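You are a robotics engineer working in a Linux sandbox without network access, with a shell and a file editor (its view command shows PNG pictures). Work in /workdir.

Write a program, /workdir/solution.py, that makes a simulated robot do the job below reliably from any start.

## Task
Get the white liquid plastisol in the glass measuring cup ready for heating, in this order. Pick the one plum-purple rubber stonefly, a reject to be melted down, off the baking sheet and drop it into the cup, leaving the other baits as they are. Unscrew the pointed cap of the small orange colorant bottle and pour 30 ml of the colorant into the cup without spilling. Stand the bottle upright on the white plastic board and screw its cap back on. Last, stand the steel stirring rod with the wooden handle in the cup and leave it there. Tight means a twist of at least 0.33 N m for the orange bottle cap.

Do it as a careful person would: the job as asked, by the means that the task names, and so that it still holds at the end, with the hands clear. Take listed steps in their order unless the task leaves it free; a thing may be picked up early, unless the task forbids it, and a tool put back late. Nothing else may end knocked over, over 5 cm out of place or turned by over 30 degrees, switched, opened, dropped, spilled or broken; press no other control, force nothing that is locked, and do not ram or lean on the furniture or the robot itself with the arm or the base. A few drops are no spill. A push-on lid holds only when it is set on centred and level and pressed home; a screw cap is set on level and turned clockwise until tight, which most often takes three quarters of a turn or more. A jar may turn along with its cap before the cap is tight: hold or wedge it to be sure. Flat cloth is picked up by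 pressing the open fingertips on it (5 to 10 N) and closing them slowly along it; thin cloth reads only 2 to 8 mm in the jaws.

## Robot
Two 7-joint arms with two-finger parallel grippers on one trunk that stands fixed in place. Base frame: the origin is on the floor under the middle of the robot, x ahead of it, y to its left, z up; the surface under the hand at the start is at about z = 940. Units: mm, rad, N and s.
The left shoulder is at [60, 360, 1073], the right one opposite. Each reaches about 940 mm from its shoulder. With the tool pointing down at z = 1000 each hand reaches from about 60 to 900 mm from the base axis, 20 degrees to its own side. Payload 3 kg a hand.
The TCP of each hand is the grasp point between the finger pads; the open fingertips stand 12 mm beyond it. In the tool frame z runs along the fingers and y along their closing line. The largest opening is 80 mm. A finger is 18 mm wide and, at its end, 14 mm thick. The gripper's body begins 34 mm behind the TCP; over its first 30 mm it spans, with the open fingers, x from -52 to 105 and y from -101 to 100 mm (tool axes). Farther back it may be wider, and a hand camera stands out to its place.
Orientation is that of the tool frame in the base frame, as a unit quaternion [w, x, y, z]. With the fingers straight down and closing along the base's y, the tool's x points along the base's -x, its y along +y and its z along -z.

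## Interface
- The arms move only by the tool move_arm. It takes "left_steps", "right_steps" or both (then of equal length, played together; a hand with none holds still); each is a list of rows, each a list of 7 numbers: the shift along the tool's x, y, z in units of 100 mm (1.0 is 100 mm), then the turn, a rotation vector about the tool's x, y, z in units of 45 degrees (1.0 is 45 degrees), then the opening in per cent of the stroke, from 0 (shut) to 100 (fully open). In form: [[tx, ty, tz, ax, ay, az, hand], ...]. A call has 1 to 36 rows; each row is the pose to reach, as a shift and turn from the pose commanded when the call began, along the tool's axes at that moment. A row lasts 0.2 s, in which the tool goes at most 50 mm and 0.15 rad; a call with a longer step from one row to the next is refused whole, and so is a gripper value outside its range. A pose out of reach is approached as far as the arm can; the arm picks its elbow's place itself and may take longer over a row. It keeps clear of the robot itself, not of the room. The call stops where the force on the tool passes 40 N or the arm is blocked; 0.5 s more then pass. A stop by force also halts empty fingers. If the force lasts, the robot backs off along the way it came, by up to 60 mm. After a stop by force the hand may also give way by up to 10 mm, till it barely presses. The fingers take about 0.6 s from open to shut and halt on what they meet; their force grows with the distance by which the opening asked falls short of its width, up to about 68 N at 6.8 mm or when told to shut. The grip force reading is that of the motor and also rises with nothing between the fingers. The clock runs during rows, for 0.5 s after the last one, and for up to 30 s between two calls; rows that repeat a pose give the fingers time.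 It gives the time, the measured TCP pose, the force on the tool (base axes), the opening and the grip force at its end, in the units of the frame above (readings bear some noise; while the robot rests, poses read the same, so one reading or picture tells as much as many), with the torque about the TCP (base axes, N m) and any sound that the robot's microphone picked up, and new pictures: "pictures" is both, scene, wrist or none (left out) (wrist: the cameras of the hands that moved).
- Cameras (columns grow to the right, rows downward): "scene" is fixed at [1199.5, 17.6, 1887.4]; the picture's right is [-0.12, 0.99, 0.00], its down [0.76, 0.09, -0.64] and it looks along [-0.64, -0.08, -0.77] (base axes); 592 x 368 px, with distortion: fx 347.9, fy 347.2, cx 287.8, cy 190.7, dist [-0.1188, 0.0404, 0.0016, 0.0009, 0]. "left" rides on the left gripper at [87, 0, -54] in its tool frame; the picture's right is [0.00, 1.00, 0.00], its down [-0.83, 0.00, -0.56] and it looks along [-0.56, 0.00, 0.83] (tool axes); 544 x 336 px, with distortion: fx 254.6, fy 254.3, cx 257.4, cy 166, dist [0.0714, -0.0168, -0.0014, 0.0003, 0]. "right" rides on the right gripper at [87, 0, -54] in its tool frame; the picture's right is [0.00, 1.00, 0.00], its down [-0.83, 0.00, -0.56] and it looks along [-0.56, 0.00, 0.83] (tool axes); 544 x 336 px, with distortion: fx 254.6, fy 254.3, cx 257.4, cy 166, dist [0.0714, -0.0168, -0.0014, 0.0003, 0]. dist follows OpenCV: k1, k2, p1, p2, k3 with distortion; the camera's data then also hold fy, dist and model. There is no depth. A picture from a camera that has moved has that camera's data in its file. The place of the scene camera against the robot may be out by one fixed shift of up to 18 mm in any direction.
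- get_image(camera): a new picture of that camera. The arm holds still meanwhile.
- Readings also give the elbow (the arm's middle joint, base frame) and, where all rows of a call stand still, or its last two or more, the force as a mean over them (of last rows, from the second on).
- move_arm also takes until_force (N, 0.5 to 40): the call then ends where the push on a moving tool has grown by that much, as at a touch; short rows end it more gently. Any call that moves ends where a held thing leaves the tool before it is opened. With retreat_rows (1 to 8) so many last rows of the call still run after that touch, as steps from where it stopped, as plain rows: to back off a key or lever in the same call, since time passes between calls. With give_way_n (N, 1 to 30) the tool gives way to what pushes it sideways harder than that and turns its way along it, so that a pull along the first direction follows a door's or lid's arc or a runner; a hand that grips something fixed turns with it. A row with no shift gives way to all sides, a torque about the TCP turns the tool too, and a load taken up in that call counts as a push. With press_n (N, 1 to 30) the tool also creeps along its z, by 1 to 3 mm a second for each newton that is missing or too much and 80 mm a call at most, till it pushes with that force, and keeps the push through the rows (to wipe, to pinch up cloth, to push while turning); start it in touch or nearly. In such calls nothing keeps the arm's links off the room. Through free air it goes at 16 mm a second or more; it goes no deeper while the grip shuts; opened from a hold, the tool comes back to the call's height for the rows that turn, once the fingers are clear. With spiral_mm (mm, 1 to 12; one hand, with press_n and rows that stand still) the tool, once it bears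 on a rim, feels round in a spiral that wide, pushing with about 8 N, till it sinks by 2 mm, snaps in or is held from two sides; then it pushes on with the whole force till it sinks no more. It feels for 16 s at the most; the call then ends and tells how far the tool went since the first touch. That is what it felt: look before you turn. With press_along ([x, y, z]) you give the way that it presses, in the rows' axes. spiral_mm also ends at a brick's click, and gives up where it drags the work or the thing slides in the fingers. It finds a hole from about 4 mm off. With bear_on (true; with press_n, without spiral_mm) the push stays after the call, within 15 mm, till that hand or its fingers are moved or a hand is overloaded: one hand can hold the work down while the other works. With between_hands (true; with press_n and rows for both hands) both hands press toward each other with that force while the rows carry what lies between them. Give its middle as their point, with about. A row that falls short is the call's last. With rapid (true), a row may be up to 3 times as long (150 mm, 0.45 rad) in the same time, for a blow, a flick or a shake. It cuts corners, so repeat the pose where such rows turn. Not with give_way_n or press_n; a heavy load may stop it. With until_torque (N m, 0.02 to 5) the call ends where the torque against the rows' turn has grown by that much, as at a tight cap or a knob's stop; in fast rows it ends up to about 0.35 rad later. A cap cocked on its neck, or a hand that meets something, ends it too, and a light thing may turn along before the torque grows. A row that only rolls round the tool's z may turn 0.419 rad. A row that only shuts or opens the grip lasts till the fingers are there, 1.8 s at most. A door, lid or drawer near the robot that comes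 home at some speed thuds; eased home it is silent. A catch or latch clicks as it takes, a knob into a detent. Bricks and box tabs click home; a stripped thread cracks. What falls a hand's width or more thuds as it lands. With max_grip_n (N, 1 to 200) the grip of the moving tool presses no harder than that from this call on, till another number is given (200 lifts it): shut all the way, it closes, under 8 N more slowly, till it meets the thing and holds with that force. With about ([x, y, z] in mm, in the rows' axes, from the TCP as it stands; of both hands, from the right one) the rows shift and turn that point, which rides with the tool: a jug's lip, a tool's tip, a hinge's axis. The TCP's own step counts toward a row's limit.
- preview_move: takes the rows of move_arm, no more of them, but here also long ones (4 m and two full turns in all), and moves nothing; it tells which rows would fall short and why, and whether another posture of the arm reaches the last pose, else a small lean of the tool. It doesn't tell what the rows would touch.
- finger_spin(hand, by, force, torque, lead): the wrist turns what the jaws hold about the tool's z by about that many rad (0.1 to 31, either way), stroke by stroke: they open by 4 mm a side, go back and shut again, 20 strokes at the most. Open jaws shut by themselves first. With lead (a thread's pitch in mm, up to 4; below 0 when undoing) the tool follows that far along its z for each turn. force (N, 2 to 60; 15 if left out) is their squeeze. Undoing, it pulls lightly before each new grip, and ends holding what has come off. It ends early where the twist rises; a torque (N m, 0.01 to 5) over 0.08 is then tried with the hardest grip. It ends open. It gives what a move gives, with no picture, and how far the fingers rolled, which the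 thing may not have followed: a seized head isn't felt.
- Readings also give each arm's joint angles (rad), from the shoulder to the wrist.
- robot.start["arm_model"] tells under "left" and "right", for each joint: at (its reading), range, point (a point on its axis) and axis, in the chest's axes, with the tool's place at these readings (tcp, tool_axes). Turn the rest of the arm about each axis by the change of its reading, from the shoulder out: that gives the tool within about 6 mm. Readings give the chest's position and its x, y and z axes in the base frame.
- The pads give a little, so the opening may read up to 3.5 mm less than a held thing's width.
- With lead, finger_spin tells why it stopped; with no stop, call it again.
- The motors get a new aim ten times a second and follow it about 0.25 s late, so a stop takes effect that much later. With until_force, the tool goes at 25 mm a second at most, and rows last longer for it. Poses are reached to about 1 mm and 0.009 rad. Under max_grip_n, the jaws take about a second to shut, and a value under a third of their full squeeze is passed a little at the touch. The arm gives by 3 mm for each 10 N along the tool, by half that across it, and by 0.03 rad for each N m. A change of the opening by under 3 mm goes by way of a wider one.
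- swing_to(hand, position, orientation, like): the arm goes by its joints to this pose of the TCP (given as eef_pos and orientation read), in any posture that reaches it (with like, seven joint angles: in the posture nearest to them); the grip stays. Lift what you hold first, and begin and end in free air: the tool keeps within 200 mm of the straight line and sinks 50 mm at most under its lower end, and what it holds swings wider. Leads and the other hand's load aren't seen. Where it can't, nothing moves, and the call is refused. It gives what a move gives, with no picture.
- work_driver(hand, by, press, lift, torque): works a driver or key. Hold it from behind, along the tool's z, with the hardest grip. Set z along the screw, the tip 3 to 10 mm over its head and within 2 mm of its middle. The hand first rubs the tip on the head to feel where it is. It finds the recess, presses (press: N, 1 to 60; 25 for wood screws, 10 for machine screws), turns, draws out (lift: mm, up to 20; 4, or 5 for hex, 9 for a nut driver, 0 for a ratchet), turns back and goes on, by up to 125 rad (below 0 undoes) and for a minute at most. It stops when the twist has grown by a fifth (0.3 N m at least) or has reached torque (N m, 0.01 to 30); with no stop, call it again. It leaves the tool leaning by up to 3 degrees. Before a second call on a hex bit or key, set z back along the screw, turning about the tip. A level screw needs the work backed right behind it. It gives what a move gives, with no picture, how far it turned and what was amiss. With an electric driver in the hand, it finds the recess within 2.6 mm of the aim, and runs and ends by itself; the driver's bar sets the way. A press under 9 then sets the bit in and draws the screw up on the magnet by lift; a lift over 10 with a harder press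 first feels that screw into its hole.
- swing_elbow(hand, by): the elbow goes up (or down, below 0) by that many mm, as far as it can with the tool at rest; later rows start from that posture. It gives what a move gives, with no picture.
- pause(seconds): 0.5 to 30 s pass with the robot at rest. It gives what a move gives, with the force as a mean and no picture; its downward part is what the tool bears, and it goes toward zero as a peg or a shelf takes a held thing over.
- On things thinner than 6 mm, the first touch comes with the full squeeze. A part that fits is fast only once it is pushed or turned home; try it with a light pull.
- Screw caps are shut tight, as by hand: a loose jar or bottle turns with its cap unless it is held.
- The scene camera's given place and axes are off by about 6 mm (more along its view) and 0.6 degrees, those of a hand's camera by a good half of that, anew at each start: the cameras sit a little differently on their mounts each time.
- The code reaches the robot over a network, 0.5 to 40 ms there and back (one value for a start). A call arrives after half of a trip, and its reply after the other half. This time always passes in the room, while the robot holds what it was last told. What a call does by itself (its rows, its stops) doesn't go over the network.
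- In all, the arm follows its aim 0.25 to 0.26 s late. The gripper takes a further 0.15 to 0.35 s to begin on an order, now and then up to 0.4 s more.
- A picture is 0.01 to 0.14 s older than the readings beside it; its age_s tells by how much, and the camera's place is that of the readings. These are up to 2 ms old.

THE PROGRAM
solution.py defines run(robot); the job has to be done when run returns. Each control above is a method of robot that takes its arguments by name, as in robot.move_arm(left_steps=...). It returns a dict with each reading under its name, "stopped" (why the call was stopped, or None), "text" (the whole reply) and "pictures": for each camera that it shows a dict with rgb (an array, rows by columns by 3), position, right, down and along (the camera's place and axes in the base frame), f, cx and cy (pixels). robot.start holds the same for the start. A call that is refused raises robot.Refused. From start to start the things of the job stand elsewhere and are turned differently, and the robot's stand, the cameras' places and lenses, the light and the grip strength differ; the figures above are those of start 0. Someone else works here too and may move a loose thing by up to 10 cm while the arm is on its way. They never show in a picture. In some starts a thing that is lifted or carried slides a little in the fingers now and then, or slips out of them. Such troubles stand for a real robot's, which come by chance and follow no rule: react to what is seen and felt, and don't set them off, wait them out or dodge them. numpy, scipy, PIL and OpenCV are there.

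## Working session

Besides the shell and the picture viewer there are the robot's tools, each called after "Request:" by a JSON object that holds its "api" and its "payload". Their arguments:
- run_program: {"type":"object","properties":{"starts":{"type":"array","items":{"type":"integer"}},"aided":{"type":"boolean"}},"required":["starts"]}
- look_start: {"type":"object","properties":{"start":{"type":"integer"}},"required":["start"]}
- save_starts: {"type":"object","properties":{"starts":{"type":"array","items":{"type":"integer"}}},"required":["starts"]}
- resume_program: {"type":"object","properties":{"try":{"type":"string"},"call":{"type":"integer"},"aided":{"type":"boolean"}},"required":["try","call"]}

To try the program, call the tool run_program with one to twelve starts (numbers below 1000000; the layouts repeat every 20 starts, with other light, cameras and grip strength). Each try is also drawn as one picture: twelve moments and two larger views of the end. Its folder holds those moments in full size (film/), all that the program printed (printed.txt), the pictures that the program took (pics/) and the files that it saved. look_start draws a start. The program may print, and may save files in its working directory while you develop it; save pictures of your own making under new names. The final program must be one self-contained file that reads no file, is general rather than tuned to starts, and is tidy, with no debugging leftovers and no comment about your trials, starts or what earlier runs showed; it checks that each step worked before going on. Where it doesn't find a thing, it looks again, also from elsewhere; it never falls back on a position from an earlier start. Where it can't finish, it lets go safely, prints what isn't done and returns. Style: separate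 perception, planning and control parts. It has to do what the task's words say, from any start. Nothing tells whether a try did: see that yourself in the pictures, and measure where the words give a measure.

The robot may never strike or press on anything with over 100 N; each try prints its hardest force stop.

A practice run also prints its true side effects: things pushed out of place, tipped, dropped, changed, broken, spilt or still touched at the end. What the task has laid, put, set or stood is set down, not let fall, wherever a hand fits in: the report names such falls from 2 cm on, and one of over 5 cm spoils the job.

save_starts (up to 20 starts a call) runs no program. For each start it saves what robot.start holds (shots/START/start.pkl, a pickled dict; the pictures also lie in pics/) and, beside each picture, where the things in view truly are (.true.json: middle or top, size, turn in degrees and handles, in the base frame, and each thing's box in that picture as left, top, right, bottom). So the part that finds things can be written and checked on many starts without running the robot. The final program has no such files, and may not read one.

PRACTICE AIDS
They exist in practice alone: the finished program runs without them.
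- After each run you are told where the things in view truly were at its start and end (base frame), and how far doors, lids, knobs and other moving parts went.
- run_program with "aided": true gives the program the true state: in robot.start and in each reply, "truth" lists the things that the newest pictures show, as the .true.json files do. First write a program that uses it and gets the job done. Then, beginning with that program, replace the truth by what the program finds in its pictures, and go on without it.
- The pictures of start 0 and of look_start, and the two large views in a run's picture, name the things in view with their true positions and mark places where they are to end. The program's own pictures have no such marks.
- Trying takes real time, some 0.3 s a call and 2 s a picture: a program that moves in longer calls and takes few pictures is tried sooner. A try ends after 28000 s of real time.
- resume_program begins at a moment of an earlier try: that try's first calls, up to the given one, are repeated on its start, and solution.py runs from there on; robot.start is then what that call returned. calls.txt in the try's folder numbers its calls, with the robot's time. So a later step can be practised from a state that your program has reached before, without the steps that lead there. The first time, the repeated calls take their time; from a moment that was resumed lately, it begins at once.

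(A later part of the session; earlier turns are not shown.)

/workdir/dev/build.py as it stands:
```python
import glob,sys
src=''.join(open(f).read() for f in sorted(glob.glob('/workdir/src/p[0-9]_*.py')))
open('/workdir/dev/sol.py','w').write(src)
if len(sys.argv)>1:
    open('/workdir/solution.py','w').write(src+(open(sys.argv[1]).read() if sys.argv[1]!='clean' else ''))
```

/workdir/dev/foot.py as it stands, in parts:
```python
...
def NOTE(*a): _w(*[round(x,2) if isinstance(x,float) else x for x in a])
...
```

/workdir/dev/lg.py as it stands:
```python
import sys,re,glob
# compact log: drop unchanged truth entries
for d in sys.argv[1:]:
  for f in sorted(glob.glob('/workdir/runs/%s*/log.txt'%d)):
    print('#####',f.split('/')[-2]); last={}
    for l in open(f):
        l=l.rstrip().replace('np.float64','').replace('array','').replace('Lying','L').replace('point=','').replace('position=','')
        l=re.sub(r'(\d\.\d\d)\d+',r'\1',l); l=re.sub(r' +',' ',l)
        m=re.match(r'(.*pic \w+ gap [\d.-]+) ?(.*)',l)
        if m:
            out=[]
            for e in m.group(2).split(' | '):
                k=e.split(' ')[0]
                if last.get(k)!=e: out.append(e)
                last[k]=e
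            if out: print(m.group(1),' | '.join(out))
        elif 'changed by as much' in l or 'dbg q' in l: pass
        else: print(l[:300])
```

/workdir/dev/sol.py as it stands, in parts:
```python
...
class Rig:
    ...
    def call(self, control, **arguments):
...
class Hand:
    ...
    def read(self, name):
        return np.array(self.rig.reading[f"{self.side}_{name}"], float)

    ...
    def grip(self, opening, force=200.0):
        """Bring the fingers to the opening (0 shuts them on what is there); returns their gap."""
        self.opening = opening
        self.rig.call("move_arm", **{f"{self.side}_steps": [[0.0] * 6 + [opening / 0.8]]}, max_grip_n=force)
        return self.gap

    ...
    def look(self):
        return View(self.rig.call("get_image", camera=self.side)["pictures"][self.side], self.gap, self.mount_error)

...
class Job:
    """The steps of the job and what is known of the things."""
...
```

```bash
cd /workdir && cat src/p1_see.py
```

```text
# ======================================== Perception ========================================

class View:
    """A picture of a hand camera with its geometry and its colour measures."""

    def __init__(self, picture, finger_gap, mount_error):
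        u, _, v = np.linalg.svd(np.column_stack([picture["right"], picture["down"], picture["along"]]))
        self.given_place = np.array(picture["position"], float), u @ v
        self.correct(mount_error)
        self.matrix = np.array([[picture["f"], 0, picture["cx"]], [0, picture["fy"], picture["cy"]], [0, 0, 1.0]])
        self.distortion = np.array(picture["dist"], float)
        rgb = cv2.GaussianBlur(np.asarray(picture["rgb"], np.float32), (0, 0), 0.6)
        self.rgb = rgb / self._colour_cast(rgb)
        self.fingers = self._finger_mask(finger_gap)
        red, green, blue = np.moveaxis(self.rgb, 2, 0)
        top = self.rgb.max(axis=2)
        self.light = np.log(self.rgb.mean(axis=2) + 8)
        self.white = np.log(self.rgb.min(axis=2) + 8)
        self.saturation = (top - self.rgb.min(axis=2)) / (top + 6)
        self.redness = (red - green) / (red + 6)
        self.blueness = (blue - green) / (top + 6)

    def correct(self, mount_error):
        """Allow for the shift and turn of the camera on its mount, both in the camera's axes."""
        origin, axes = self.given_place
        self.origin, self.axes = origin + axes @ mount_error[:3], axes @ turned(mount_error[3:])

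    @staticmethod
    def _colour_cast(rgb):
        top, low = rgb.max(axis=2), rgb.min(axis=2)
        grey = rgb[(low > 0.72 * top) & (top > 40) & (top < 245)]
        if len(grey) < 2000:
            return np.ones(3, np.float32)
        return np.median(grey / grey.mean(axis=1, keepdims=True), axis=0)

    def _finger_mask(self, gap):
        mask = np.zeros(self.rgb.shape[:2], np.uint8)
        for side in (-1, 1):
            sections = [[(x, side * (gap / 2 + y), z) for x in (-13, 13) for y in span]
                        for z, span in ((14, (-4, 19)), (-12, (-4, 21)), (-30, (0, 30)), (-45, (4, 32)))]
            for near, far in zip(sections, sections[1:]):
                corners = self._pixels((np.array(near + far) - CAMERA_IN_TOOL) @ CAMERA_AXES_IN_TOOL)
                cv2.fillConvexPoly(mask, cv2.convexHull(corners.astype(np.int32)), 1)
        return mask.astype(bool)

    def _pixels(self, local):
        depth = np.maximum(local[..., 2], 1e-3)
        x, y = local[..., 0] / depth, local[..., 1] / depth
        k1, k2, p1, p2 = self.distortion[:4]
        r2 = np.minimum(x * x + y * y, 2.5)
        gain = 1 + k1 * r2 + k2 * r2 * r2
        xd = x * gain + 2 * p1 * x * y + p2 * (r2 + 2 * x * x)
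        yd = y * gain + 2 * p2 * x * y + p1 * (r2 + 2 * y * y)
        pixels = np.stack([xd, yd], axis=-1) * np.diag(self.matrix)[:2] + self.matrix[:2, 2]
        return np.where((x * x + y * y < 6)[..., None], pixels, -1000.0)

    def project(self, points):
        return self._pixels((np.asarray(points, float) - self.origin) @ self.axes)

    def rays(self, pixels):
        flat = cv2.undistortPoints(np.asarray(pixels, float).reshape(-1, 1, 2), self.matrix, self.distortion)
        rays = np.c_[flat.reshape(-1, 2), np.ones(len(flat))] @ self.axes.T
        return rays / np.linalg.norm(rays, axis=1, keepdims=True)

    def on_level(self, pixels, z):
        rays = self.rays(pixels)
        return self.origin + rays * ((z - self.origin[2]) / np.minimum(rays[:, 2:], -1e-3))

    def sample(self, measure, points):
        """The measure at a 2-D array of points in space; NaN where they are not seen."""
        pixels = self.project(points).astype(np.float32)
        image = np.where(self.fingers, np.nan, measure).astype(np.float32)
        return cv2.remap(image, pixels[..., 0], pixels[..., 1], cv2.INTER_LINEAR,
                         borderMode=cv2.BORDER_CONSTANT, borderValue=np.nan)

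    def middle(self, z):
        """The point on the level z that the camera looks at."""
        return self.on_level([self.matrix[:2, 2]], z)[0]


def find_mount_error(views):
    """How a camera sits on its mount, from features that several of its views share; None if they are too few."""
    sift, features = cv2.SIFT_create(contrastThreshold=0.008, enable_precise_upscale=True), []
    for view in views:
        grey = np.clip(view.rgb.mean(axis=2), 0, 255).astype(np.uint8)
        features.append(sift.detectAndCompute(grey, (~view.fingers).astype(np.uint8)))
    pairs = []
    for (a, (points_a, looks_a)), (b, (points_b, looks_b)) in combinations(zip(views, features), 2):
        matches = [best for best, second in cv2.BFMatcher().knnMatch(looks_a, looks_b, k=2)
                   if best.distance < 0.8 * second.distance]
        if matches:
            pairs.append((a, np.array([points_a[m.queryIdx].pt for m in matches]),
                          b, np.array([points_b[m.trainIdx].pt for m in matches])))

    def meet(error):
        """For each match: by how much its rays miss each other (about pixels), their meeting's height, their angle."""
        for view in views:
            view.correct(error)
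        found = []
        for a, pixels_a, b, pixels_b in pairs:
            ray_a, ray_b, base = a.rays(pixels_a), b.rays(pixels_b), b.origin - a.origin
            normal = np.cross(ray_a, ray_b)
            sine = np.linalg.norm(normal, axis=1) + 1e-9
            distance = np.sum(np.cross(base, ray_b) * normal, axis=1) / sine ** 2
            found.append([normal @ base / sine / np.maximum(distance, 150) * a.matrix[0, 0],
                          a.origin[2] + distance * ray_a[:, 2] - TABLE_Z, sine])
        return np.concatenate(found, axis=1)

    error = np.zeros(6)
    wood = np.concatenate([a.saturation[tuple(pixels.astype(int).T[::-1])] > 0.3 for a, pixels, _, _ in pairs])
    for miss_limit, height_limit, softness in ((20.0, 0.0, 3.0), (4.0, 8.0, 1.0), (2.0, 5.0, 0.6), (1.5, 4.0, 0.4)):
        miss, height, sine = meet(error)
        kept = (np.abs(miss) < miss_limit) & (np.abs(height) < 1000) & (sine > 0.08)
        levels = np.arange(-50.0, 50.0)
        table = levels[np.exp(-((height[kept & wood] - levels[:, None]) / 4) ** 2).sum(axis=1).argmax()]
        on_table = kept & wood & (np.abs(height - table) < height_limit)

        def residuals(values):
            miss, height, sine = meet(values)
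            return np.r_[miss[kept], 0.6 * (height * sine)[on_table], 0.3 * values / ([4.0] * 3 + [0.007] * 3)]

        error = least_squares(residuals, error, loss="cauchy", f_scale=softness, x_scale=[1] * 3 + [0.003] * 3).x
    meet(error)
    DEBUG(kept.sum(), on_table.sum())
    return error if kept.sum() >= 40 and on_table.sum() >= 10 else None


def level_grid(centre, reach, step, yaw=0.0):
    """A square of points round centre; the second index runs along yaw."""
    ticks = np.arange(-round(reach / step), round(reach / step) + 1) * step
    return centre + ticks[None, :, None] * heading(yaw) + ticks[:, None, None] * heading(yaw + np.pi / 2)


def evidence(contrast, full):
    """A contrast as a number from 0 (none, or not seen) to 1 (full)."""
    return np.clip(np.nan_to_num(contrast) / full, 0, 1)


def ring_score(view, measure, centre, reach, step, radii, contrast):
    """For each point of the grid, the mean over the circle of contrast(measure at each of radii)."""
    margin, size = int(max(radii) / step) + 2, 2 * round(reach / step) + 1
    plan = view.sample(measure, level_grid(centre, (size // 2 + margin) * step, step))
    angles = np.linspace(0, 2 * np.pi, 60, endpoint=False)
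    total = np.zeros((size, size))
    for angle in angles:
        corners = [np.round(margin + radius / step * heading(angle)).astype(int) for radius in radii]
        total += contrast(*[plan[j:j + size, i:i + size] for i, j, _ in corners])
    return total / len(angles)


def best_on_grid(score, centre, reach):
    """Coarse-to-fine search for the greatest score(centre, reach, step): (point, its score)."""
    for step in (2.0, 0.5):
        scores = ndimage.gaussian_filter(score(centre, reach, step), 1.0 / step)
        index = np.unravel_index(scores.argmax(), scores.shape)
        centre, reach = level_grid(centre, reach, step)[index], 5.0
    return centre, float(scores[index])


def find_cup(view, near=None, reach=400.0):
    """The cup's axis by its dark rim and its pale liquid: (point on the table, score up to 2)."""
    def score(centre, half, step):
        rim = ring_score(view, view.light, at_height(centre, TABLE_Z + CUP_HEIGHT), half, step,
                         CUP_RIM_RADIUS + np.array([-6, 0, 5]),
                         lambda inner, ring, outer: evidence(np.minimum(inner, outer) - ring, 0.4))
        liquid = ring_score(view, view.white, at_height(centre, TABLE_Z + LIQUID_HEIGHT), half, step,
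                            LIQUID_RADIUS + np.array([-6, 6]), lambda inner, outer: evidence(inner - outer, 0.5))
        return rim + liquid

    return best_on_grid(score, at_height(view.middle(TABLE_Z) if near is None else near, TABLE_Z), reach)


def find_cup_handle(view, axis):
    """The bearing of the cup's handle, which lies opposite the spout, in a view from above."""
    rim = at_height(axis, TABLE_Z + CUP_HEIGHT)
    angles = deg(np.arange(0, 360, 2.0))

    def light(offsets, radii, drop=0.0):
        around = angles[:, None] + offsets
        return view.sample(view.light, rim + np.stack(
            [radii * np.cos(around), radii * np.sin(around), np.full(around.shape, -drop)], axis=-1))

    def dark_line(offsets, radii, width):
        sides = np.minimum(light(offsets, radii - width), light(offsets, radii + width))
        return evidence(sides - light(offsets, radii), 0.3).mean(axis=1)

    lip = deg(np.arange(-14, 15, 2.0))
    lip_radii = 64.5 - 7.5 * (np.abs(lip) / deg(14)) ** 1.4
    spout = np.max([dark_line(lip + np.pi, lip_radii + shift, 2.0) for shift in (-1, 0, 1)], axis=0)
    spout -= dark_line(lip + np.pi, np.full(len(lip), CUP_RIM_RADIUS), 5.5)
    radii = np.arange(60.0, 92.0, 2.0)
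    strips = np.array([light(offset / radii, radii, 10.0) for offset in np.arange(-6.0, 6.1, 1.5)])
    handle = evidence(np.abs(np.diff(strips, axis=0)), 0.2).mean(axis=(0, 2))
    return float(angles[ndimage.gaussian_filter1d(spout + handle, 1.5, mode="wrap").argmax()])


def find_tub(view):
    """The axis of the bait tub by the white ring of its lid, or None."""
    def score(centre, half, step):
        return ring_score(view, view.white, centre, half, step, (40, 52, 63),
                          lambda inner, ring, outer: evidence(ring - np.maximum(inner, outer), 0.3))

    axis, quality = best_on_grid(score, view.middle(TABLE_Z + TUB_HEIGHT), 300.0)
    return at_height(axis, TABLE_Z) if quality > 0.45 else None


@dataclass
class Lying:
    """A thing that lies flat: a point of it and the direction in which it points."""
    point: np.ndarray
    yaw: float


def find_board(view):
    """The middle and the long direction of the white board, or None if it is not wholly in view."""
    step = 2.0
    grid = level_grid(view.middle(TABLE_Z + BOARD_HEIGHT), 450.0, step)
    white = view.sample(view.white, grid)
    bright = (white > np.nanpercentile(white, 96) - 0.35) & (view.sample(view.saturation, grid) < 0.2)
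    labels, count = ndimage.label(ndimage.binary_opening(bright, iterations=3))
    for label in range(1, count + 1):
        points = grid[labels == label][:, :2].astype(np.float32)
        centre, sides, angle = cv2.minAreaRect(points)
        if abs(min(sides) - BOARD_WIDTH) < 20 and 260 < max(sides) < 420 and len(points) * step ** 2 > 50000:
            return Lying(at_height(points.mean(axis=0), TABLE_Z + BOARD_HEIGHT),
                         deg(angle + (90 if sides[1] > sides[0] else 0)))
    return None


def find_fly(view, cup=None):
    """The thick part and the direction of the plum stonefly, or None. The cup's red print is left out."""
    plum = (view.redness > 0.3) & (view.blueness > 0.03) & (view.rgb[..., 0] > 1.15 * view.rgb[..., 2]) & ~view.fingers
    if cup is not None:
        outline = view.project([cup + 62 * heading(a) + z * UP for a in np.arange(0, 6.3, 0.3) for z in (0, CUP_HEIGHT)])
        outline = outline[outline[:, 0] > -1000]
        if len(outline) > 2:
            plum &= cv2.fillConvexPoly(np.zeros(plum.shape, np.uint8), cv2.convexHull(outline.astype(np.int32)), 1) == 0
    labels, count = ndimage.label(ndimage.binary_dilation(plum, iterations=2))
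    best, most = None, 0.0
    for label in range(1, count + 1):
        pixels = np.argwhere(plum & (labels == label))[:, ::-1]
        if len(pixels) < 10:
            continue
        points = view.on_level(pixels, TABLE_Z + FLY_HEIGHT)
        centre = points.mean(axis=0)
        spreads, directions = np.linalg.eigh(np.cov(points[:, :2].T))
        area = len(pixels) * (np.linalg.norm(centre - view.origin) / view.matrix[0, 0]) ** 2
        strength = area * view.blueness[pixels[:, 1], pixels[:, 0]].mean()
        if 3.5 < np.sqrt(spreads[1]) < 18 and 40 < area < 600 and strength > most:
            best, most = Lying(centre, bearing(directions[:, 1])), strength
    return best


def find_clutter(view, fly):
    """Points of other small things that lie round the fly."""
    grid = level_grid(fly.point, 60.0, 1.0, fly.yaw)
    light = view.sample(view.light, grid)
    seen = np.isfinite(light)
    light = np.where(seen, light, np.nanmedian(light))
    odd = np.abs(light - ndimage.median_filter(light, 21)) > 0.25
    odd = ndimage.binary_opening(odd & ndimage.binary_erosion(seen, iterations=4))
    odd[60 - 11:60 + 12, 60 - 30:60 + 31] = False
    return grid[odd][::4]


def find_free_table(view):
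    """A function that tells for points how far the bare wood of the table reaches round them."""
    step, centre = 4.0, view.middle(TABLE_Z)
    grid = level_grid(centre, 400.0, step)
    redness = view.sample(view.redness, grid)
    wood = (view.sample(view.saturation, grid) > 0.22) & (redness > 0.07) & (redness < 0.42)
    reach = ndimage.distance_transform_edt(np.pad(ndimage.binary_closing(wood), 1))[1:-1, 1:-1] * step
    return lambda points: ndimage.map_coordinates(reach, [(points[..., k] - grid[0, 0, k]) / step for k in (1, 0)], order=1)


def find_rod(view, near=None, reach=300.0):
    """The joint of steel and handle and the direction of the steel's tip: (Lying, score up to 3)."""
    def search(centre, half, step, yaws):
        def run(image, start, end):
            """Mean of the image from start to end (mm) along the rod."""
            return np.roll(ndimage.uniform_filter1d(image, round((end - start) / step), axis=1),
                           -round((start + end) / 2 / step), axis=1)

        def beside(image, offset):
            return np.roll(image, -round(offset / step), axis=0)

        best, margin = (None, -np.inf), round(ROD_STEEL / step)
        for yaw in yaws:
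            grid = level_grid(centre, half + ROD_STEEL, step, yaw)
            colour, light = view.sample(view.saturation, grid), view.sample(view.light, grid)
            core = (beside(colour, -3) + colour + beside(colour, 3)) / 3
            steel = evidence(np.minimum(beside(colour, -10), beside(colour, 10)) - core, 0.35)
            edges = sum(np.abs(beside(image, 2) - beside(image, -2)) for image in (light, 1.5 * colour))
            edges = ndimage.maximum_filter1d(evidence(edges, 0.25), round(4 / step) + 1, axis=0)
            handle = (beside(edges, -9) + beside(edges, 9)) / 2 * evidence(core - 0.1, 0.15)
            joint = evidence(run(np.nan_to_num(core), -8, -1) - run(np.nan_to_num(core, nan=1), 1, 8), 0.5)
            score = 1.5 * run(steel, 0, ROD_STEEL) + run(handle, -ROD_HANDLE, 0) + 0.5 * joint
            score, grid = (array[margin:-margin, margin:-margin] for array in (score, grid))
            index = np.unravel_index(ndimage.gaussian_filter(score, 1.0).argmax(), score.shape)
            if score[index] > best[1]:
                best = Lying(grid[index], float(yaw)), float(score[index])
        return best

    level = TABLE_Z + ROD_AXIS_HEIGHT + 3
    rod, _ = search(at_height(view.middle(level) if near is None else near, level), reach, 2.5, deg(np.arange(-180, 180, 4)))
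    return search(rod.point, 12.0, 1.0, rod.yaw + deg(np.arange(-4, 4.1, 0.5)))


class Solid:
    """A solid of revolution, given by (radius, height) corners, that can be fitted to its outline in a picture."""
    STEP, MARGIN = 0.25, 30.0

    def __init__(self, corners):
        self.corners = np.array(corners, float)
        self.low, self.high = self.corners[0, 1], self.corners[-1, 1]
        mirrored = np.vstack([self.corners, self.corners[::-1] * [-1, 1]]).astype(np.float32)
        radii = np.arange(0, self.corners[:, 0].max() + self.MARGIN, self.STEP)
        heights = np.arange(self.low - self.MARGIN, self.high + self.MARGIN, self.STEP)
        self.distances = np.array([[-cv2.pointPolygonTest(mirrored, (r, h), True) for h in heights] for r in radii])

    def miss(self, origin, rays, base, axis):
        """How far each ray passes outside the solid (below 0: how deep inside)."""
        start = origin - base
        rise = rays @ axis
        nearest = (rise * (start @ axis) - rays @ start) / np.maximum(1 - rise ** 2, 0.02)
        along = nearest[:, None] + np.linspace(-14, 14, 57) / np.sqrt(np.maximum(1 - rise ** 2, 0.02))[:, None]
        points = start + along[..., None] * rays[:, None]
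        heights = points @ axis
        radii = np.linalg.norm(points - heights[..., None] * axis, axis=2)
        cells = [radii / self.STEP, (heights - self.low + self.MARGIN) / self.STEP]
        return ndimage.map_coordinates(self.distances, cells, order=1, mode="nearest").min(axis=1)

    def outline(self, view, base, axis):
        """Pixels of the outline that the solid has in the view, and their outward normals."""
        across = np.linalg.svd(axis[None])[2][1:]
        circle = np.array([heading(a)[:2] for a in np.linspace(0, 2 * np.pi, 48)]) @ across
        rings = view.project(base + self.corners[:, 1, None, None] * axis + self.corners[:, 0, None, None] * circle)
        mask = np.zeros(2 * np.array(view.light.shape), np.uint8)
        for pair in zip(rings, rings[1:]):
            points = np.vstack(pair)
            points = points[points[:, 0] > -1000]
            if len(points) > 2:
                cv2.fillConvexPoly(mask, cv2.convexHull(np.round(2 * points).astype(np.int32)), 1)
        contours = cv2.findContours(mask, cv2.RETR_EXTERNAL, cv2.CHAIN_APPROX_NONE)[0]
        if not contours:
            return np.zeros((0, 2)), np.zeros((0, 2))
        pixels = ndimage.gaussian_filter1d(max(contours, key=len)[:, 0] / 2.0, 3, axis=0, mode="wrap")
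        normals = (np.roll(pixels, -2, axis=0) - np.roll(pixels, 2, axis=0)) @ [[0, 1], [-1, 0]]
        inside = ((pixels > 3) & (pixels < np.array(view.light.shape[::-1]) - 4)).all(axis=1)
        return pixels[inside][::4], (normals / (np.linalg.norm(normals, axis=1, keepdims=True) + 1e-9))[inside][::4]

    def fit(self, view, pose, spread, searches=(14, 6, 3)):
        """Fit the values of pose(values) -> (base, axis), expected within about spread of 0.

        Returns the base, the axis and the share of the outline that agrees with the picture.
        """
        values, share = np.zeros(len(spread)), 0.0
        for search in searches:
            pixels, normals = self.outline(view, *pose(values))
            rays = edge_rays(view, pixels, normals, search)
            if len(rays) < 15:
                return *pose(values), 0.0
            scale = view.matrix[0, 0] / np.linalg.norm(pose(values)[0] + self.high * 0.8 * pose(values)[1] - view.origin)
            fit = least_squares(lambda v: np.r_[scale * self.miss(view.origin, rays, *pose(v)), 0.5 * v / spread],
                                values, loss="cauchy", f_scale=search / 6, x_scale=spread, max_nfev=15)
            values, share = fit.x, np.sum(np.abs(fit.fun[:len(rays)]) < 1.2) / len(pixels)
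        DEBUG(view, rays, fit.fun[:len(rays)], self.outline(view, *pose(values))[0])
        return *pose(values), share


def bottle_colour(view):
    """How much each pixel looks like the bottle's orange or its label's green, from 0 to 1."""
    orange = evidence(view.redness - 0.3, 0.22) * evidence(view.saturation - 0.45, 0.2)
    green = evidence(0.08 - view.redness, 0.15) * evidence(view.saturation - 0.3, 0.2)
    return np.maximum(orange, green)


def edge_rays(view, pixels, normals, search):
    """Rays through the places, within search pixels along the normals, where the bottle's colour ends."""
    offsets = np.arange(-search - 2, search + 2.01, 0.25)
    lines = (pixels[:, None] + offsets[:, None] * normals[:, None]).astype(np.float32)
    if not len(lines):
        return np.zeros((0, 3))

    def slope(image):
        values = cv2.remap(image.astype(np.float32), lines[..., 0], lines[..., 1], cv2.INTER_LINEAR,
                           borderMode=cv2.BORDER_REPLICATE)
        return ndimage.gaussian_filter1d(values, 3, axis=1, order=1)

    fall = -slope(bottle_colour(view))
    near_fall = np.abs(offsets - offsets[fall.argmax(axis=1), None]) <= 1.5
    edges = lines[np.arange(len(lines)), (np.linalg.norm(slope(view.rgb), axis=2) * near_fall).argmax(axis=1)]
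    edges = edges[fall.max(axis=1) > 0.03]
    return view.rays(edges) if len(edges) else np.zeros((0, 3))


CLOSED_BOTTLE = Solid(BODY_OUTLINE + [(MOUTH_RADIUS, 118)] + CAP_OUTLINE)
OPEN_BOTTLE = Solid(BODY_OUTLINE + NECK_OUTLINE)
CAP = Solid(CAP_OUTLINE)


def find_bottle(view, near=None, reach=350.0):
    """The base of the capped bottle where it stands upright on the table, or None."""
    colour = bottle_colour(view)

    def score(centre, half, step):
        slices = [(8, 20), (25, 20), (100, 18), (108, 12), (125, 11), (140, 3), (152, 2)]
        return np.mean([ndimage.uniform_filter(np.nan_to_num(view.sample(colour, level_grid(centre + z * UP, half, step)), nan=0.4),
                                               max(1, round(1.7 * radius / step))) for z, radius in slices], axis=0)

    guess, quality = best_on_grid(score, at_height(view.middle(TABLE_Z) if near is None else near, TABLE_Z), reach)
    base, _, share = CLOSED_BOTTLE.fit(view, lambda v: (guess + [v[0], v[1], 0], UP), [10.0, 10.0], (6, 3))
    DEBUG('q %.2f %.2f' % (quality, share))
    return base if quality > 0.65 and share > 0.3 else None


def find_in_fingers(view, solid, tool_position, tool_axes, base, axis):
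    """The pose (base, axis, share) of a held solid in the tool's axes, near the given one.

    Between the pads it can slide along them and turn about their closing line.
    """
    def pose(values):
        turn = turned([0, values[2], 0])
        return tool_position + tool_axes @ (turn @ base + [values[0], values[3], values[1]]), tool_axes @ turn @ axis

    found_base, found_axis, share = solid.fit(view, pose, [8.0, 8.0, 0.15, 1.0], (30, 14, 6, 3))
    return (found_base - tool_position) @ tool_axes, found_axis @ tool_axes, share
```

```bash
cd /workdir && ls runs | tail -30 && python3 dev/lg.py 015_start118 015_start102
```

```text
007_start0
008_start21
008_start23
008_start25
008_start28
008_start31
008_start33
009_start0
010_start0
011_start22
011_start24
011_start26
011_start27
011_start32
011_start33
012_start0
013_start0
014_start0
015_start101
015_start102
015_start103
015_start104
015_start105
015_start106
015_start108
015_start110
015_start111
015_start112
015_start118
015_start119
##### 015_start118
[0 0s 0] === step survey
[3 4s 5] pic right gap 0.1 fly [739 183 947] y37 t0 | cup [482 10 998] y-38 t0 | bottle [ 563 -104 1003] y141 t0 | rod [374 105 948] y45 t0 | cap [ 563 -104 1080] y141 t0
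[9 15s 20] dbg 255 65
[18 30s 39] dbg 169 58
[20 35s 47] cup [498.17 -1.87 940. ] 1.83
[20 35s 47] === step drop_fly
[24 41s 53] pic left gap 26.1 fly [739 183 947] y37 t0 l[-2. 1. 54.3]
[24 41s 53] fly L(([742.25, 186.35, 948. ]), yaw=-2.48) L(([743.95, 187.94, 948. ]), yaw=-2.46)
[30 49s 64] pic left gap 6.2 fly [ 741 183 1125] y48 t61 l[-7.4 0.3 10.1]
[30 49s 64] fly gap 6.2 6.2
[32 52s 68] pic left gap 6.2 fly [ 461 -47 1163] y50 t64 l[-7.2 -0.5 9.9]
[32 52s 69] cup [498.17 -1.87 940. ] 1.84
[34 53s 72] pic left gap 6.2 fly [ 494 -7 1087] y51 t61 l[-7.6 0.3 9.9]
[34 53s 73] cup there [498.67 0.63 940. ] 1.08
[39 61s 83] pic left gap 26.5 fly [490 -10 950] y50 t60
[39 61s 83] cup [498.17 -1.87 940. ] 1.84
[39 61s 83] === step open_bottle
[43 70s 96] stand L(([ 777.14, -289.2 , 951. ]), yaw=(2.35)) Stand(pose=Pose(([ 688.75, -292.74, 1008. ]), yaw=(1.90), tilt=1.57), joints=([0.75, 1.02, 0.01, 1. , 2.27, 0.65, 0.75]))
[47 83s 111] pic right gap 48.4 cap [ 563 -104 1080] y141 t0 r[-0.2 0.5 46.6]
[47 83s 111] bottle [ 562.53 -105.34 940. ]
[50 90s 120] pic right gap 48.4 cap [ 563 -104 1080] y141 t0 r[-0.4 1.3 46.7]
[50 90s 120] bottle [ 562.91 -105.04 940. ]
[53 95s 126] cap gap 22.7
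[54 95s 127] pic right gap 22.7 bottle [ 563 -105 1003] y141 t1 r[-0.6 0.8 68.3] | cap [ 563 -106 1080] y141 t1 r[-0.7 -0.1 -8.7]
[57 99s 138] pic right gap 22.7 bottle [ 689 -292 1141] y150 t0 r[-0.5 1. 67.7] | cap [ 690 -292 1218] y150 t0 r[-1.2 0.3 -9.3]
[59 106s 152] ready [0.05 0.53 0.77 1.61 2.03 0.52 0.65] [ 268.4 291.4 1313.8]
[60 108s 155] ! swing_elbow ['left hand out of reach, approached as far as the arm can: row 1']
[60 108s 155] ready [0.56 0.41 0.11 1.64 2.16 0.72 0.79] [ 224.5 241.8 1328.9]
[62 109s 158] pic left gap 80.0 bottle [ 689 -292 1141] y150 t0 l[ 7.2 -0.1 69.3] r[-0.7 1.2 67.7] | cap [ 690 -293 1218] y150 t0 l[84.2 -0.3 70.4] r[-1.1 -0.5 -9.3]
[64 113s 166] body gap 42.1 [0.72 0.89 0.1 0.96 2.02 0.5 0.98]
[65 113s 167] pic left gap 42.1 bottle [ 690 -292 1141] y150 t0 l[ 6.7 -0.3 -1.1] r[-1.1 0.2 68.4] | cap [ 690 -292 1218] y150 t0 l[83.7 -0.3 -1.1] r[-1.2 -0.1 -8.6]
[68 153s 251] ! finger_spin ['fingers rolled: -7.85', 'strokes: 4', 'stopped: it has come off its thread and is still held']
[68 153s 251] unscrew ['fingers rolled: -7.85', 'strokes: 4', 'stopped: it has come off its thread and is still held'] [-0.5 2.3 82.8]
[69 153s 252] pic right gap 23.1 bottle [ 690 -292 1142] y150 t0 l[ 6.6 -0.4 -0.6] r[ 0.1 1.9 76.2] | cap [ 690 -290 1229] y-136 t1 l[93.6 -1.2 -2.6] r[ 0.8 -0.2 -10.8]
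[71 155s 258] pic left gap 41.7 bottle [ 690 -292 1143] y150 t0 l[ 7.6 -0.4 -0.6] | cap [ 689 -291 1265] y-136 t1 r[ 0.4 0.1 -11.2]
[74 162s 281] pic right gap 22.7 bottle [ 690 -292 1142] y150 t0 l[ 6.7 -0.3 -0.6] | cap [ 684 -420 1252] y46 t1 r[ 2. -0.3 -10.2]
[74 162s 282] === step pour
[76 166s 301] pic left gap 42.0 bottle [ 528 48 1128] y122 t60 l[ 7.3 -0.3 -0.1] | cap [ 684 -420 1251] y46 t1 r[ 2.1 0.2 -9.7]
[76 166s 301] cup there [497.67 -1.37 940. ] 0.63
[78 168s 307] pic left gap 42.0 bottle [ 529 53 1114] y135 t75 l[ 6.6 0.1 -0.2] | cap [ 684 -420 1251] y46 t1 r[ 2.1 0.2 -9.6]
[79 174s 324] === step stand_bottle
[79 174s 324] stand [0.71 0.89 0.12 0.97 2.01 0.5 0.97] [ 275.8 158.2 1210.3]
[80 174s 330] ! swing_elbow ['left hand out of reach, approached as far as the arm can: row 1']
[80 174s 330] stand [0.71 0.89 0.12 0.97 2.01 0.5 0.98] [ 275.8 158.2 1210.3]
[81 174s 331] pic left gap 41.5 bottle [ 689 -292 1142] y152 t0 l[ 7.2 -0.5 -0.5] | cap [ 684 -420 1251] y46 t1 r[ 2.2 -0.1 -9.8]
[82 176s 340] room 16.8
[83 179s 350] stood True [-0.95 -0.36 -0.9 ] [0.68 1.03 0.15 0.99 2.19 0.61 0.71]
[87 183s 373] pic left gap 42.4 bottle [ 685 -287 1014] y133 t0 l[ 6.8 0.8 -6.7] | cap [ 684 -420 1251] y46 t1 r[ 2.2 -0.1 -9.7]
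[87 183s 373] === step close_bottle
[89 187s 390] pic right gap 22.7 cap [ 687 -295 1141] y145 t1 r[ 0.9 0.3 -10.4]
[91 191s 401] cap set True [ 0.9 0.2 137.4]
[92 247s 548] ! finger_spin ['heard: thud', 'fingers rolled: 4.36', 'strokes: 5', 'stopped: the twist at the wrist rose to the torque asked for']
[92 247s 548] screw ['fingers rolled: 4.36', 'strokes: 5', 'stopped: the twist at the wrist rose to the torque asked for'] [ -2.1 4.5 130. ]
[93 247s 550] pic left gap 42.2 bottle [ 685 -287 1014] y132 t0 l[ 6.7 0.2 -6.9] r[-2. -0.3 67. ] | cap [ 770 -325 959] y-27 t108 l[-48.4 -68. 56.5]
[101 267s 590] ! move_arm ['the left forearm leant on something, up to 109 N', 'hardest press of base, trunk or arm so far: 32 N', 'stops so far: 1', 'stopped in row 14 (left hand): the arm was blocked (forearm on something outside); the commanded pose is now the measured one']
[101 267s 590] PRINT Not done: screwing the cap on; standing the rod in the cup. Reason: the left hand ended 88 mm short (stopped in row 14 (left hand): the arm was blocked (forearm on something outside); the commanded pose is now the measured one).
##### 015_start102
[0 0s 0] === step survey
[3 4s 4] pic right gap 0.0 fly [704 218 947] y37 t0 | cup [371 -8 998] y136 t0 | bottle [ 503 -105 1003] y68 t0 | rod [317 143 948] y-115 t0 | cap [ 503 -105 1080] y68 t0
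[9 14s 17] dbg 257 9
[18 30s 35] dbg 212 75
[20 35s 42] cup [356.69 7.33 940. ] 1.68
[20 35s 42] === step drop_fly
[24 41s 48] pic left gap 26.1 fly [704 218 947] y37 t0 l[-7.4 -1.1 56. ]
[24 41s 48] fly L(([707.14, 221.31, 948. ]), yaw=-2.48) L(([708.75, 222.09, 948. ]), yaw=-2.46)
[30 49s 59] pic left gap 6.0 fly [ 704 218 1128] y48 t42 l[-4.8 0.4 6.9]
[30 49s 59] fly gap 6.0 6.0
[32 53s 64] pic left gap 5.9 fly [ 313 -30 1164] y41 t49 l[-4.7 -0.3 7.4]
[32 53s 64] cup [356.69 7.33 940. ] 1.69
[34 54s 68] pic left gap 5.9 fly [ 351 4 1090] y40 t41 l[-5.3 -0.3 7.2]
[34 54s 68] cup there [358.69 7.83 940. ] 1.08
[39 62s 80] pic left gap 26.2 fly [352 4 950] y40 t60
[39 62s 80] cup [356.69 6.83 940. ] 1.69
[39 62s 80] === step open_bottle
[43 71s 94] stand L(([ 741.24, -252.72, 951. ]), yaw=(2.35)) Stand(pose=Pose(([ 649.32, -210.29, 1008. ]), yaw=(2.11), tilt=1.57), joints=([0.68, 0.68, 0.06, 1.57, 2.67, 0.72, 0.33]))
[47 84s 108] pic right gap 47.8 cap [ 503 -105 1080] y68 t0 r[ 1.6 1.1 46.5]
[47 84s 108] bottle [ 504.38 -106.31 940. ]
[50 91s 117] pic right gap 47.8 cap [ 503 -105 1080] y68 t0 r[ 1.5 1.7 47.9]
[50 91s 117] bottle [ 502.98 -104.77 940. ]
[53 96s 123] cap gap 22.7
[54 96s 124] pic right gap 22.7 bottle [ 504 -106 1003] y68 t1 r[ 1.8 1.2 68.6] | cap [ 504 -108 1080] y68 t1 r[ 2.1 -0.5 -8.4]
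[57 100s 133] pic right gap 22.7 bottle [ 645 -209 1140] y89 t1 r[ 1.8 1.5 68.6] | cap [ 645 -211 1217] y89 t1 r[ 2.4 -0.2 -8.4]
[59 107s 147] ready [-0.16 0.18 0.87 2. 2.53 0.59 0.38] [ 177.3 313.8 1373.4]
[60 108s 148] ! swing_elbow ['left hand out of reach, approached as far as the arm can: row 1']
[60 108s 148] ready [-0.16 0.18 0.87 2. 2.53 0.59 0.38] [ 177.3 313.8 1373.4]
[62 109s 153] pic left gap 79.7 bottle [ 644 -209 1140] y89 t1 l[ 3.2 3.7 66.2] r[ 2.6 1.5 68.7] | cap [ 645 -210 1217] y89 t1 l[80.2 3.3 67.6] r[ 1.7 0.1 -8.3]
[64 112s 161] body gap 43.3 [0.17 0.66 0.76 1.45 2.56 0.36 0.11]
[65 112s 162] pic left gap 43.3 bottle [ 646 -208 1141] y89 t2 l[ 7.2 0.4 -3.2] r[ 1.2 1.1 67.8] | cap [ 645 -210 1218] y89 t1 l[84.2 2.3 -1.7] r[ 2.5 -0.2 -9.2]
[68 153s 242] ! finger_spin ['fingers rolled: -7.67', 'strokes: 3', 'stopped: it has come off its thread and is still held']
[68 153s 242] unscrew ['fingers rolled: -7.67', 'strokes: 3', 'stopped: it has come off its thread and is still held'] [-2.9 3.8 82. ]
[69 153s 244] pic right gap 23.3 bottle [ 646 -207 1141] y89 t1 l[ 6.6 0.5 -3.9] r[-0.1 1.1 75.4] | cap [ 645 -206 1227] y150 t1 l[92.6 0.9 -5. ] r[ -0.3 -0.5 -10.6]
[71 155s 248] pic left gap 42.8 bottle [ 646 -207 1141] y89 t1 l[ 6.5 0.5 -3.9] r[ 0.3 1.1 109.1] | cap [ 645 -207 1261] y150 t1 r[ -0.1 0.3 -10.9]
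[74 162s 264] pic right gap 22.6 bottle [ 646 -207 1141] y89 t1 l[ 6.5 0.5 -3.9] | cap [ 650 -383 1252] y-31 t1 r[ 0.4 0.3 -10.8]
[74 162s 264] === step pour
[76 167s 287] pic left gap 42.8 bottle [ 396 53 1131] y-2 t60 l[ 7.3 -0.2 -3.4] | cap [ 650 -383 1251] y-32 t1 r[ 0.7 0.3 -10.2]
[76 167s 288] cup there [275.69 86.83 940. ] 0.54
[78 169s 294] pic left gap 42.8 bottle [ 397 54 1116] y-17 t75 l[ 7.2 -0.3 -2.8] | cap [ 650 -383 1252] y-32 t1 r[ 0.5 0. -11.1]
[79 174s 317] === step stand_bottle
[79 174s 317] stand [0.14 0.67 0.8 1.46 2.56 0.35 0.09] [ 290.2 265.3 1284.1]
[80 175s 325] ! swing_elbow ['left hand out of reach, approached as far as the arm can: row 1']
[80 175s 325] stand [0.35 0.57 0.51 1.49 2.55 0.43 0.27] [ 264.5 244. 1301.5]
[81 175s 326] pic left gap 42.8 bottle [ 645 -206 1143] y89 t1 l[ 6.9 -0.1 -2.8] | cap [ 650 -383 1251] y-32 t1 r[ 0.3 -0.1 -10.3]
[82 177s 334] room 45.06
[83 180s 340] stood True [-0.02 -1.11 -0.7 ] [0.36 0.74 0.46 1.54 2.61 0.63 0.13]
[87 185s 360] pic left gap 43.0 bottle [ 647 -210 1014] y89 t0 l[ 6.6 0.3 -2.6] | cap [ 650 -383 1251] y-32 t1 r[ 0.5 -0.2 -10.3]
[87 185s 360] === step close_bottle
[89 189s 381] pic right gap 22.6 bottle [ 647 -210 1014] y89 t0 l[ 6.6 0.5 -2.7] | cap [ 648 -213 1141] y79 t1 r[ 0.1 -0.2 -10.6]
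[91 193s 390] cap set True [ 0.8 0.4 137.1]
[92 233s 461] ! finger_spin ['fingers rolled: 8.20', 'strokes: 5', 'stopped: the twist at the wrist rose to the torque asked for']
[92 233s 461] screw ['fingers rolled: 8.20', 'strokes: 5', 'stopped: the twist at the wrist rose to the torque asked for'] [ -1.4 2. 134.3]
[93 233s 463] pic left gap 43.0 bottle [ 647 -210 1014] y89 t0 l[ 6.6 0.5 -2.7] r[ 0.1 -0.1 71.3] | cap [ 647 -210 1091] y-35 t0 l[83.6 0.6 -2.7] r[ 0.1 0.2 -5.7]
[100 248s 481] === step stand_rod
[102 250s 485] pic left gap 79.8 bottle [ 648 -210 1014] y89 t0 | cap [ 648 -210 1091] y-35 t0
[102 250s 490] rod? L(([333.84, 177.06, 951. ]), yaw=-2.01) 2.3
[102 250s 490] rod L(([333.84, 177.06, 951. ]), yaw=-2.01) RodPlan(side='left', grip=Pose(([351.92, 214.97, 955. ]), yaw=(-2.01), tilt=(-0.13)), yaw=(0.78))
[107 262s 502] pic left gap 34.5 rod [317 143 948] y-115 t0 l[-69.8 -2. 77.2]
[107 262s 503] rod close L(([332.31, 173.91, 951. ]), yaw=-2.01) 2.53
[111 268s 512] rod gap 17.2
[112 268s 513] pic left gap 17.2 rod [318 143 948] y-116 t0 l[-74.8 -0.2 16.8]
[114 271s 519] pic left gap 17.2 rod [ 317 145 1188] y-116 t0 l[-75.2 0. 17.2]
[118 280s 537] pic left gap 17.2 rod [ 337 -11 1179] y45 t74 l[-74.7 -0.3 16.9]
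[120 287s 551] rod down [ -0.56 -0.12 -12.57]
[121 287s 552] pic left gap 17.2 rod [ 332 -17 1043] y45 t58 l[-75.6 -0.1 16.8]
[125 291s 561] pic left gap 34.2 rod [ 332 -17 1035] y45 t51
[129 297s 570] PRINT Done.
```

```bash
cd /workdir && sed -n 78,95p runs/015_start118/calls.txt | cut -c1-260; ls runs/015_start118/pics | tail -22 | tr '\n' ' '; python3 dev/lg.py 015_start119 015_start101 | grep -E "stood|pic left gap 4|cap set|screw|#####" | cut -c1-220
```

```text
78 168.4 s get_image
79 173.7 s move_arm
80 174.5 s swing_elbow
81 174.6 s get_image
82 176.5 s move_arm
83 179.1 s move_arm
84 180.0 s move_arm
85 181.5 s pause
86 183.1 s move_arm
87 183.1 s get_image
88 187.1 s move_arm
89 187.1 s get_image
90 188.5 s move_arm
91 190.6 s move_arm
92 247.2 s finger_spin
93 247.2 s get_image
94 248.2 s move_arm
95 249.3 s move_arm
077_left.json 077_left.png 081_left.json 081_left.png 087_right.json 087_right.png 089_left.json 089_left.png 093_right.json 093_right.png 095_left.json 095_left.png 097_left.json 097_left.png 101_left.json 101_left.png 108_left.json 108_left.png 110_right.json 110_right.png 115_left.json 115_left.png ##### 015_start119
[67 112s 169] pic left gap 42.0 bottle [ 673 -235 1141] y-72 t1 l[ 5.9 0.3 -0.5] r[ 0.8 0.6 68.4] | cap [ 675 -235 1218] y-73 t1 l[82.9 -0.8 0.6] r[-0.2 -0. -8.6]
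[70 160s 275] unscrew ['fingers rolled: -7.67', 'strokes: 3', 'stopped: it has come off its thread and is still held'] [ 0.8 1.2 84.7]
[73 161s 282] pic left gap 42.0 bottle [ 673 -235 1143] y-73 t1 l[ 5.9 -0.2 -0.4] | cap [ 672 -234 1265] y-7 t2 r[-0.9 -0.3 -7.8]
[78 173s 323] pic left gap 42.0 bottle [ 451 75 1127] y-149 t60 l[6.2 0.1 0.1] | cap [ 651 -384 1249] y173 t2 r[-1.3 -0.7 -7.9]
[80 175s 330] pic left gap 42.0 bottle [ 455 80 1114] y-167 t75 l[ 5.8 0.3 -0.2] | cap [ 651 -384 1249] y173 t2 r[-1.1 -0.8 -7.9]
[83 182s 360] pic left gap 41.7 bottle [ 673 -236 1142] y-73 t1 l[6.4 0.5 0.4] | cap [ 651 -384 1249] y173 t2 r[-1.4 -0.6 -7.9]
[85 186s 376] stood True [ 0.74 0.25 -0.3 ] [0.63 0.8 0.15 1.37 2.62 0.63 0.32]
[89 191s 401] pic left gap 43.0 bottle [ 671 -232 1014] y-62 t0 l[ 6.3 0.5 -4.4] | cap [ 651 -384 1249] y173 t2 r[-1.2 -0.8 -7.8]
[93 198s 434] cap set True [ 0.9 0.2 140.2]
[94 262s 603] screw ['heard: thud, thud, thud, thud', 'fingers rolled: 13.99', 'strokes: 6'] [ -3.1 2.3 135.6]
[95 262s 604] pic left gap 42.4 bottle [ 671 -232 1014] y-62 t0 l[ 6.3 0.3 -4.4] r[-0.8 1.1 72.6]
##### 015_start101
[65 114s 159] pic left gap 42.3 bottle [ 696 -254 1142] y-43 t0 l[ 5.7 -0. -3.9] r[-0.6 -0.6 67.8] | cap [ 695 -254 1219] y-43 t0 l[82.7 1.1 -3.1] r[ 0.1 0.1 -9.2]
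[68 172s 267] unscrew ['fingers rolled: -4.73', 'strokes: 5', 'stopped: it has come off its thread and is still held'] [-2. 3.6 85.4]
[71 174s 273] pic left gap 42.1 bottle [ 696 -253 1143] y-45 t1 l[ 5.6 0.1 -4.6] | cap [ 696 -253 1264] y-124 t2 r[-0.2 0.8 -5.2]
[76 186s 317] pic left gap 42.1 bottle [ 475 32 1130] y-89 t61 l[ 5.9 0. -4.3] | cap [ 651 -382 1247] y42 t1 r[-0. 0.1 -4.6]
[78 188s 323] pic left gap 42.1 bottle [ 477 35 1118] y-70 t76 l[ 6.1 -0.1 -5. ]
[81 194s 345] pic left gap 42.1 bottle [ 693 -253 1143] y-45 t1 l[ 6.1 0.1 -4.2] | cap [ 651 -382 1247] y42 t1 r[ 0.1 0. -4.6]
[83 199s 356] stood True [ 1.41 -2.29 0.4 ] [0.5 0.97 0.39 1.12 2.3 0.5 0.43]
[87 203s 372] pic left gap 42.0 bottle [ 694 -252 1014] y-45 t0 l[ 5.6 0. -5.8] | cap [ 651 -382 1247] y42 t1 r[ 0. -0. -4.6]
[91 210s 401] cap set True [ 0. -0.4 143.1]
[92 235s 464] screw ['fingers rolled: 3.84', 'strokes: 2', 'stopped: the grip shut on nothing'] [ -1. -1. 140.5]
[93 235s 465] pic left gap 42.0 bottle [ 694 -252 1014] y-45 t0 l[ 5.6 0.1 -5.8] r[-6.2 1.7 77.5]
```

```bash
cd /workdir && cat > dev/conf.py <<'EOF'
_RESUME=('015_start118','stand_bottle'); _ONLY=['stand_bottle']
def _x(self):
    hand=self.left
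    def st(n):
        hand.look(); NOTE(n, hand.position, hand.read('contact_force'), hand.read('moment'))
    st('touched')
    hand.grip(54); st('open54')
    self.rig.call("pause", seconds=1.0); st('paused')
    hand.grip(0.0); st('shut')
    hand.grip(49); st('open49')
    hand.grip(0.0, 6.0); st('shut slow')
    hand.grip(0.0, 200.0); st('shut hard')
    hand.grip(54); st('open54')
    hand.grip(0.0); st('shut')
Job.stand_bottle=_x
EOF
python3 dev/build.py dev/foot.py
```

```text
(no output)
```

Request:
{"api": "resume_program", "payload": {"try": "015_start118", "call": 83, "aided": true}}

```text
start 118: the program ran to its end; ended at 197 s after 17 calls; force stops 0; side effects: dropper orange is still touched; dropper orange/cap is still touched; picture: runs/016_start118/film.png
truly, at the start (base frame, mm): plum stonefly middle [739.0, 183.0, 947.0], turned 37.0 degrees; measuring cup middle [482.0, 10.0, 998.0], turned -38.0 degrees; orange colorant bottle middle [563.0, -104.0, 1003.0], turned 141.0 degrees; white board top [778.0, -297.0, 950.0], turned -45.0 degrees; stirring rod middle [374.0, 105.0, 948.0], turned 45.0 degrees; orange bottle cap middle [563.0, -104.0, 1080.0], turned 141.0 degrees; tub lid middle [738.0, 55.0, 999.0], turned -45.0 degrees
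truly, at the end (base frame, mm): measuring cup middle [482.0, 10.0, 998.0], turned -38.0 degrees; orange colorant bottle middle [687.0, -296.0, 1014.0], turned 148.0 degrees; white board top [778.0, -297.0, 950.0], turned -45.0 degrees; stirring rod middle [374.0, 105.0, 948.0], turned 45.0 degrees; orange bottle cap middle [688.0, -421.0, 1253.0], turned 65.0 degrees; plastic board middle [778.0, -297.0, 945.0], turned -45.0 degrees; tool drawer middle [856.0, -309.0, 835.0], slid to 0.0 (shut 0.0, open 300.0); olive grub middle [874.0, -3.0, 949.0], turned -43.0 degrees; tub lid middle [738.0, 55.0, 999.0], turned -45.0 degrees; plastisol puck middle [738.0, 55.0, 967.0], turned -45.0 degrees; bait tub middle [738.0, 55.0, 974.0], turned -45.0 degrees; hook drawer middle [553.0, -7.0, 835.0], slid to 0.0 (shut 0.0, open 300.0); amber grub middle [807.0, 46.0, 949.0]; olive grub middle [888.0, 10.0, 949.0], turned -44.0 degrees; olive grub middle [832.0, 60.0, 949.0], turned -43.0 degrees; olive grub middle [903.0, 23.0, 949.0], turned -43.0 degrees
truly, parts that move: hook drawer slides from 0 (shut) to 300 (open) mm: 0 at the start, 0 to 0 on the way, 0 at the end; tool drawer slides from 0 (shut) to 300 (open) mm: 0 at the start, 0 to 0 on the way, 0 at the end
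Done.
```

```bash
cd /workdir && cut -c1-200 runs/016_start118/log.txt; ls runs/016_start118/pics runs/016_start118/film
```

```text
[79 0s 310] === step stand_bottle
[80 0s 311]   pic left gap 42.1 fly [490  -9 950] y50 t60 | cup [482  10 998] y-38 t0 | bottle [ 686 -296 1014] y152 t0 l[6.3 0.7 0.6] | rod [374 105 948] y45 t0 | cap [ 688 -421 1253] y65 t1 r[ 0.2 -
[80 0s 311] touched [ 686.5 -295.3 1007.7] [-0.3  0.6  0. ] [-0.02 -0.04  0.01]
[82 186s 319]   pic left gap 54.1 fly [490  -9 950] y50 t60 | cup [482  10 998] y-38 t0 | bottle [ 687 -296 1014] y148 t0 l[ 6.4 -0.2  0.9] | rod [374 105 948] y45 t0 | cap [ 688 -421 1253] y65 t1 r[ 
[82 186s 319] open54 [ 686.5 -295.3 1007.6] [ 0.7 -0.8 -0.4] [-0.01  0.01 -0.01]
[84 188s 331]   pic left gap 54.1 fly [490  -9 950] y50 t60 | cup [482  10 998] y-38 t0 | bottle [ 687 -296 1014] y148 t0 l[ 6.3 -0.2  0.9] | rod [374 105 948] y45 t0 | cap [ 688 -421 1253] y65 t1 r[ 
[84 188s 331] paused [ 686.5 -295.3 1007.7] [-0.5  0.   1.1] [0.03 0.01 0.01]
[86 190s 344]   pic left gap 42.5 fly [490  -9 950] y50 t60 | cup [482  10 998] y-38 t0 | bottle [ 687 -296 1014] y148 t0 l[ 6.2 -0.2  0.9] | rod [374 105 948] y45 t0 | cap [ 688 -421 1253] y65 t1 r[ 
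[86 190s 344] shut [ 686.5 -295.3 1007.8] [-0.5 -0.5 -0.2] [ 0.01 -0.01  0.  ]
[88 191s 352]   pic left gap 49.2 fly [490  -9 950] y50 t60 | cup [482  10 998] y-38 t0 | bottle [ 687 -296 1014] y148 t0 l[ 6.3 -0.2  0.9] | rod [374 105 948] y45 t0 | cap [ 688 -421 1253] y65 t1 r[ 
[88 191s 353] open49 [ 686.5 -295.3 1007.7] [ 0.2 -0.3 -0.5] [ 0.02 -0.02 -0.04]
[90 193s 364]   pic left gap 43.1 fly [490  -9 950] y50 t60 | cup [482  10 998] y-38 t0 | bottle [ 687 -296 1014] y148 t0 l[ 6.3 -0.2  0.9] | rod [374 105 948] y45 t0 | cap [ 688 -421 1253] y65 t1 r[ 
[90 193s 364] shut slow [ 686.5 -295.3 1007.7] [ 0.2  0.5 -0.7] [ 0.   -0.01  0.  ]
[92 194s 373]   pic left gap 42.1 fly [490  -9 950] y50 t60 | cup [482  10 998] y-38 t0 | bottle [ 687 -296 1014] y148 t0 l[ 6.3 -0.2  0.9] | rod [374 105 948] y45 t0 | cap [ 688 -421 1253] y65 t1 r[ 
[92 194s 373] shut hard [ 686.5 -295.3 1007.7] [ 0.6 -0.4 -1. ] [ 0.01 -0.02  0.  ]
[94 195s 380]   pic left gap 54.3 fly [490  -9 950] y50 t60 | cup [482  10 998] y-38 t0 | bottle [ 687 -296 1014] y148 t0 l[ 6.3 -0.2  0.9] | rod [374 105 948] y45 t0 | cap [ 688 -421 1253] y65 t1 r[ 
[94 195s 380] open54 [ 686.5 -295.3 1007.7] [-0.1  0.  -0.3] [0.   0.02 0.03]
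[96 197s 389]   pic left gap 42.4 fly [490  -9 950] y50 t60 | cup [482  10 998] y-38 t0 | bottle [ 687 -296 1014] y148 t0 l[ 6.4 -0.2  0.9] | rod [374 105 948] y45 t0 | cap [ 688 -421 1253] y65 t1 r[ 
[96 197s 390] shut [ 686.5 -295.3 1007.6] [-0.2 -0.7 -0.4] [-0.02 -0.03  0.  ]
[96 197s 390] PRINT Done.
runs/016_start118/film:
00_0s.png
01_15s.png
02_27s.png
03_41s.png
04_54s.png
05_65s.png
06_83s.png
07_95s.png
08_111s.png
09_159s.png
10_182s.png
11_197s.png

runs/016_start118/pics:
105_left.json
105_left.png
107_left.json
107_left.png
109_left.json
109_left.png
111_left.json
111_left.png
113_left.json
113_left.png
116_left.json
116_left.png
118_left.json
118_left.png
120_left.json
120_left.png
122_left.json
122_left.png
```

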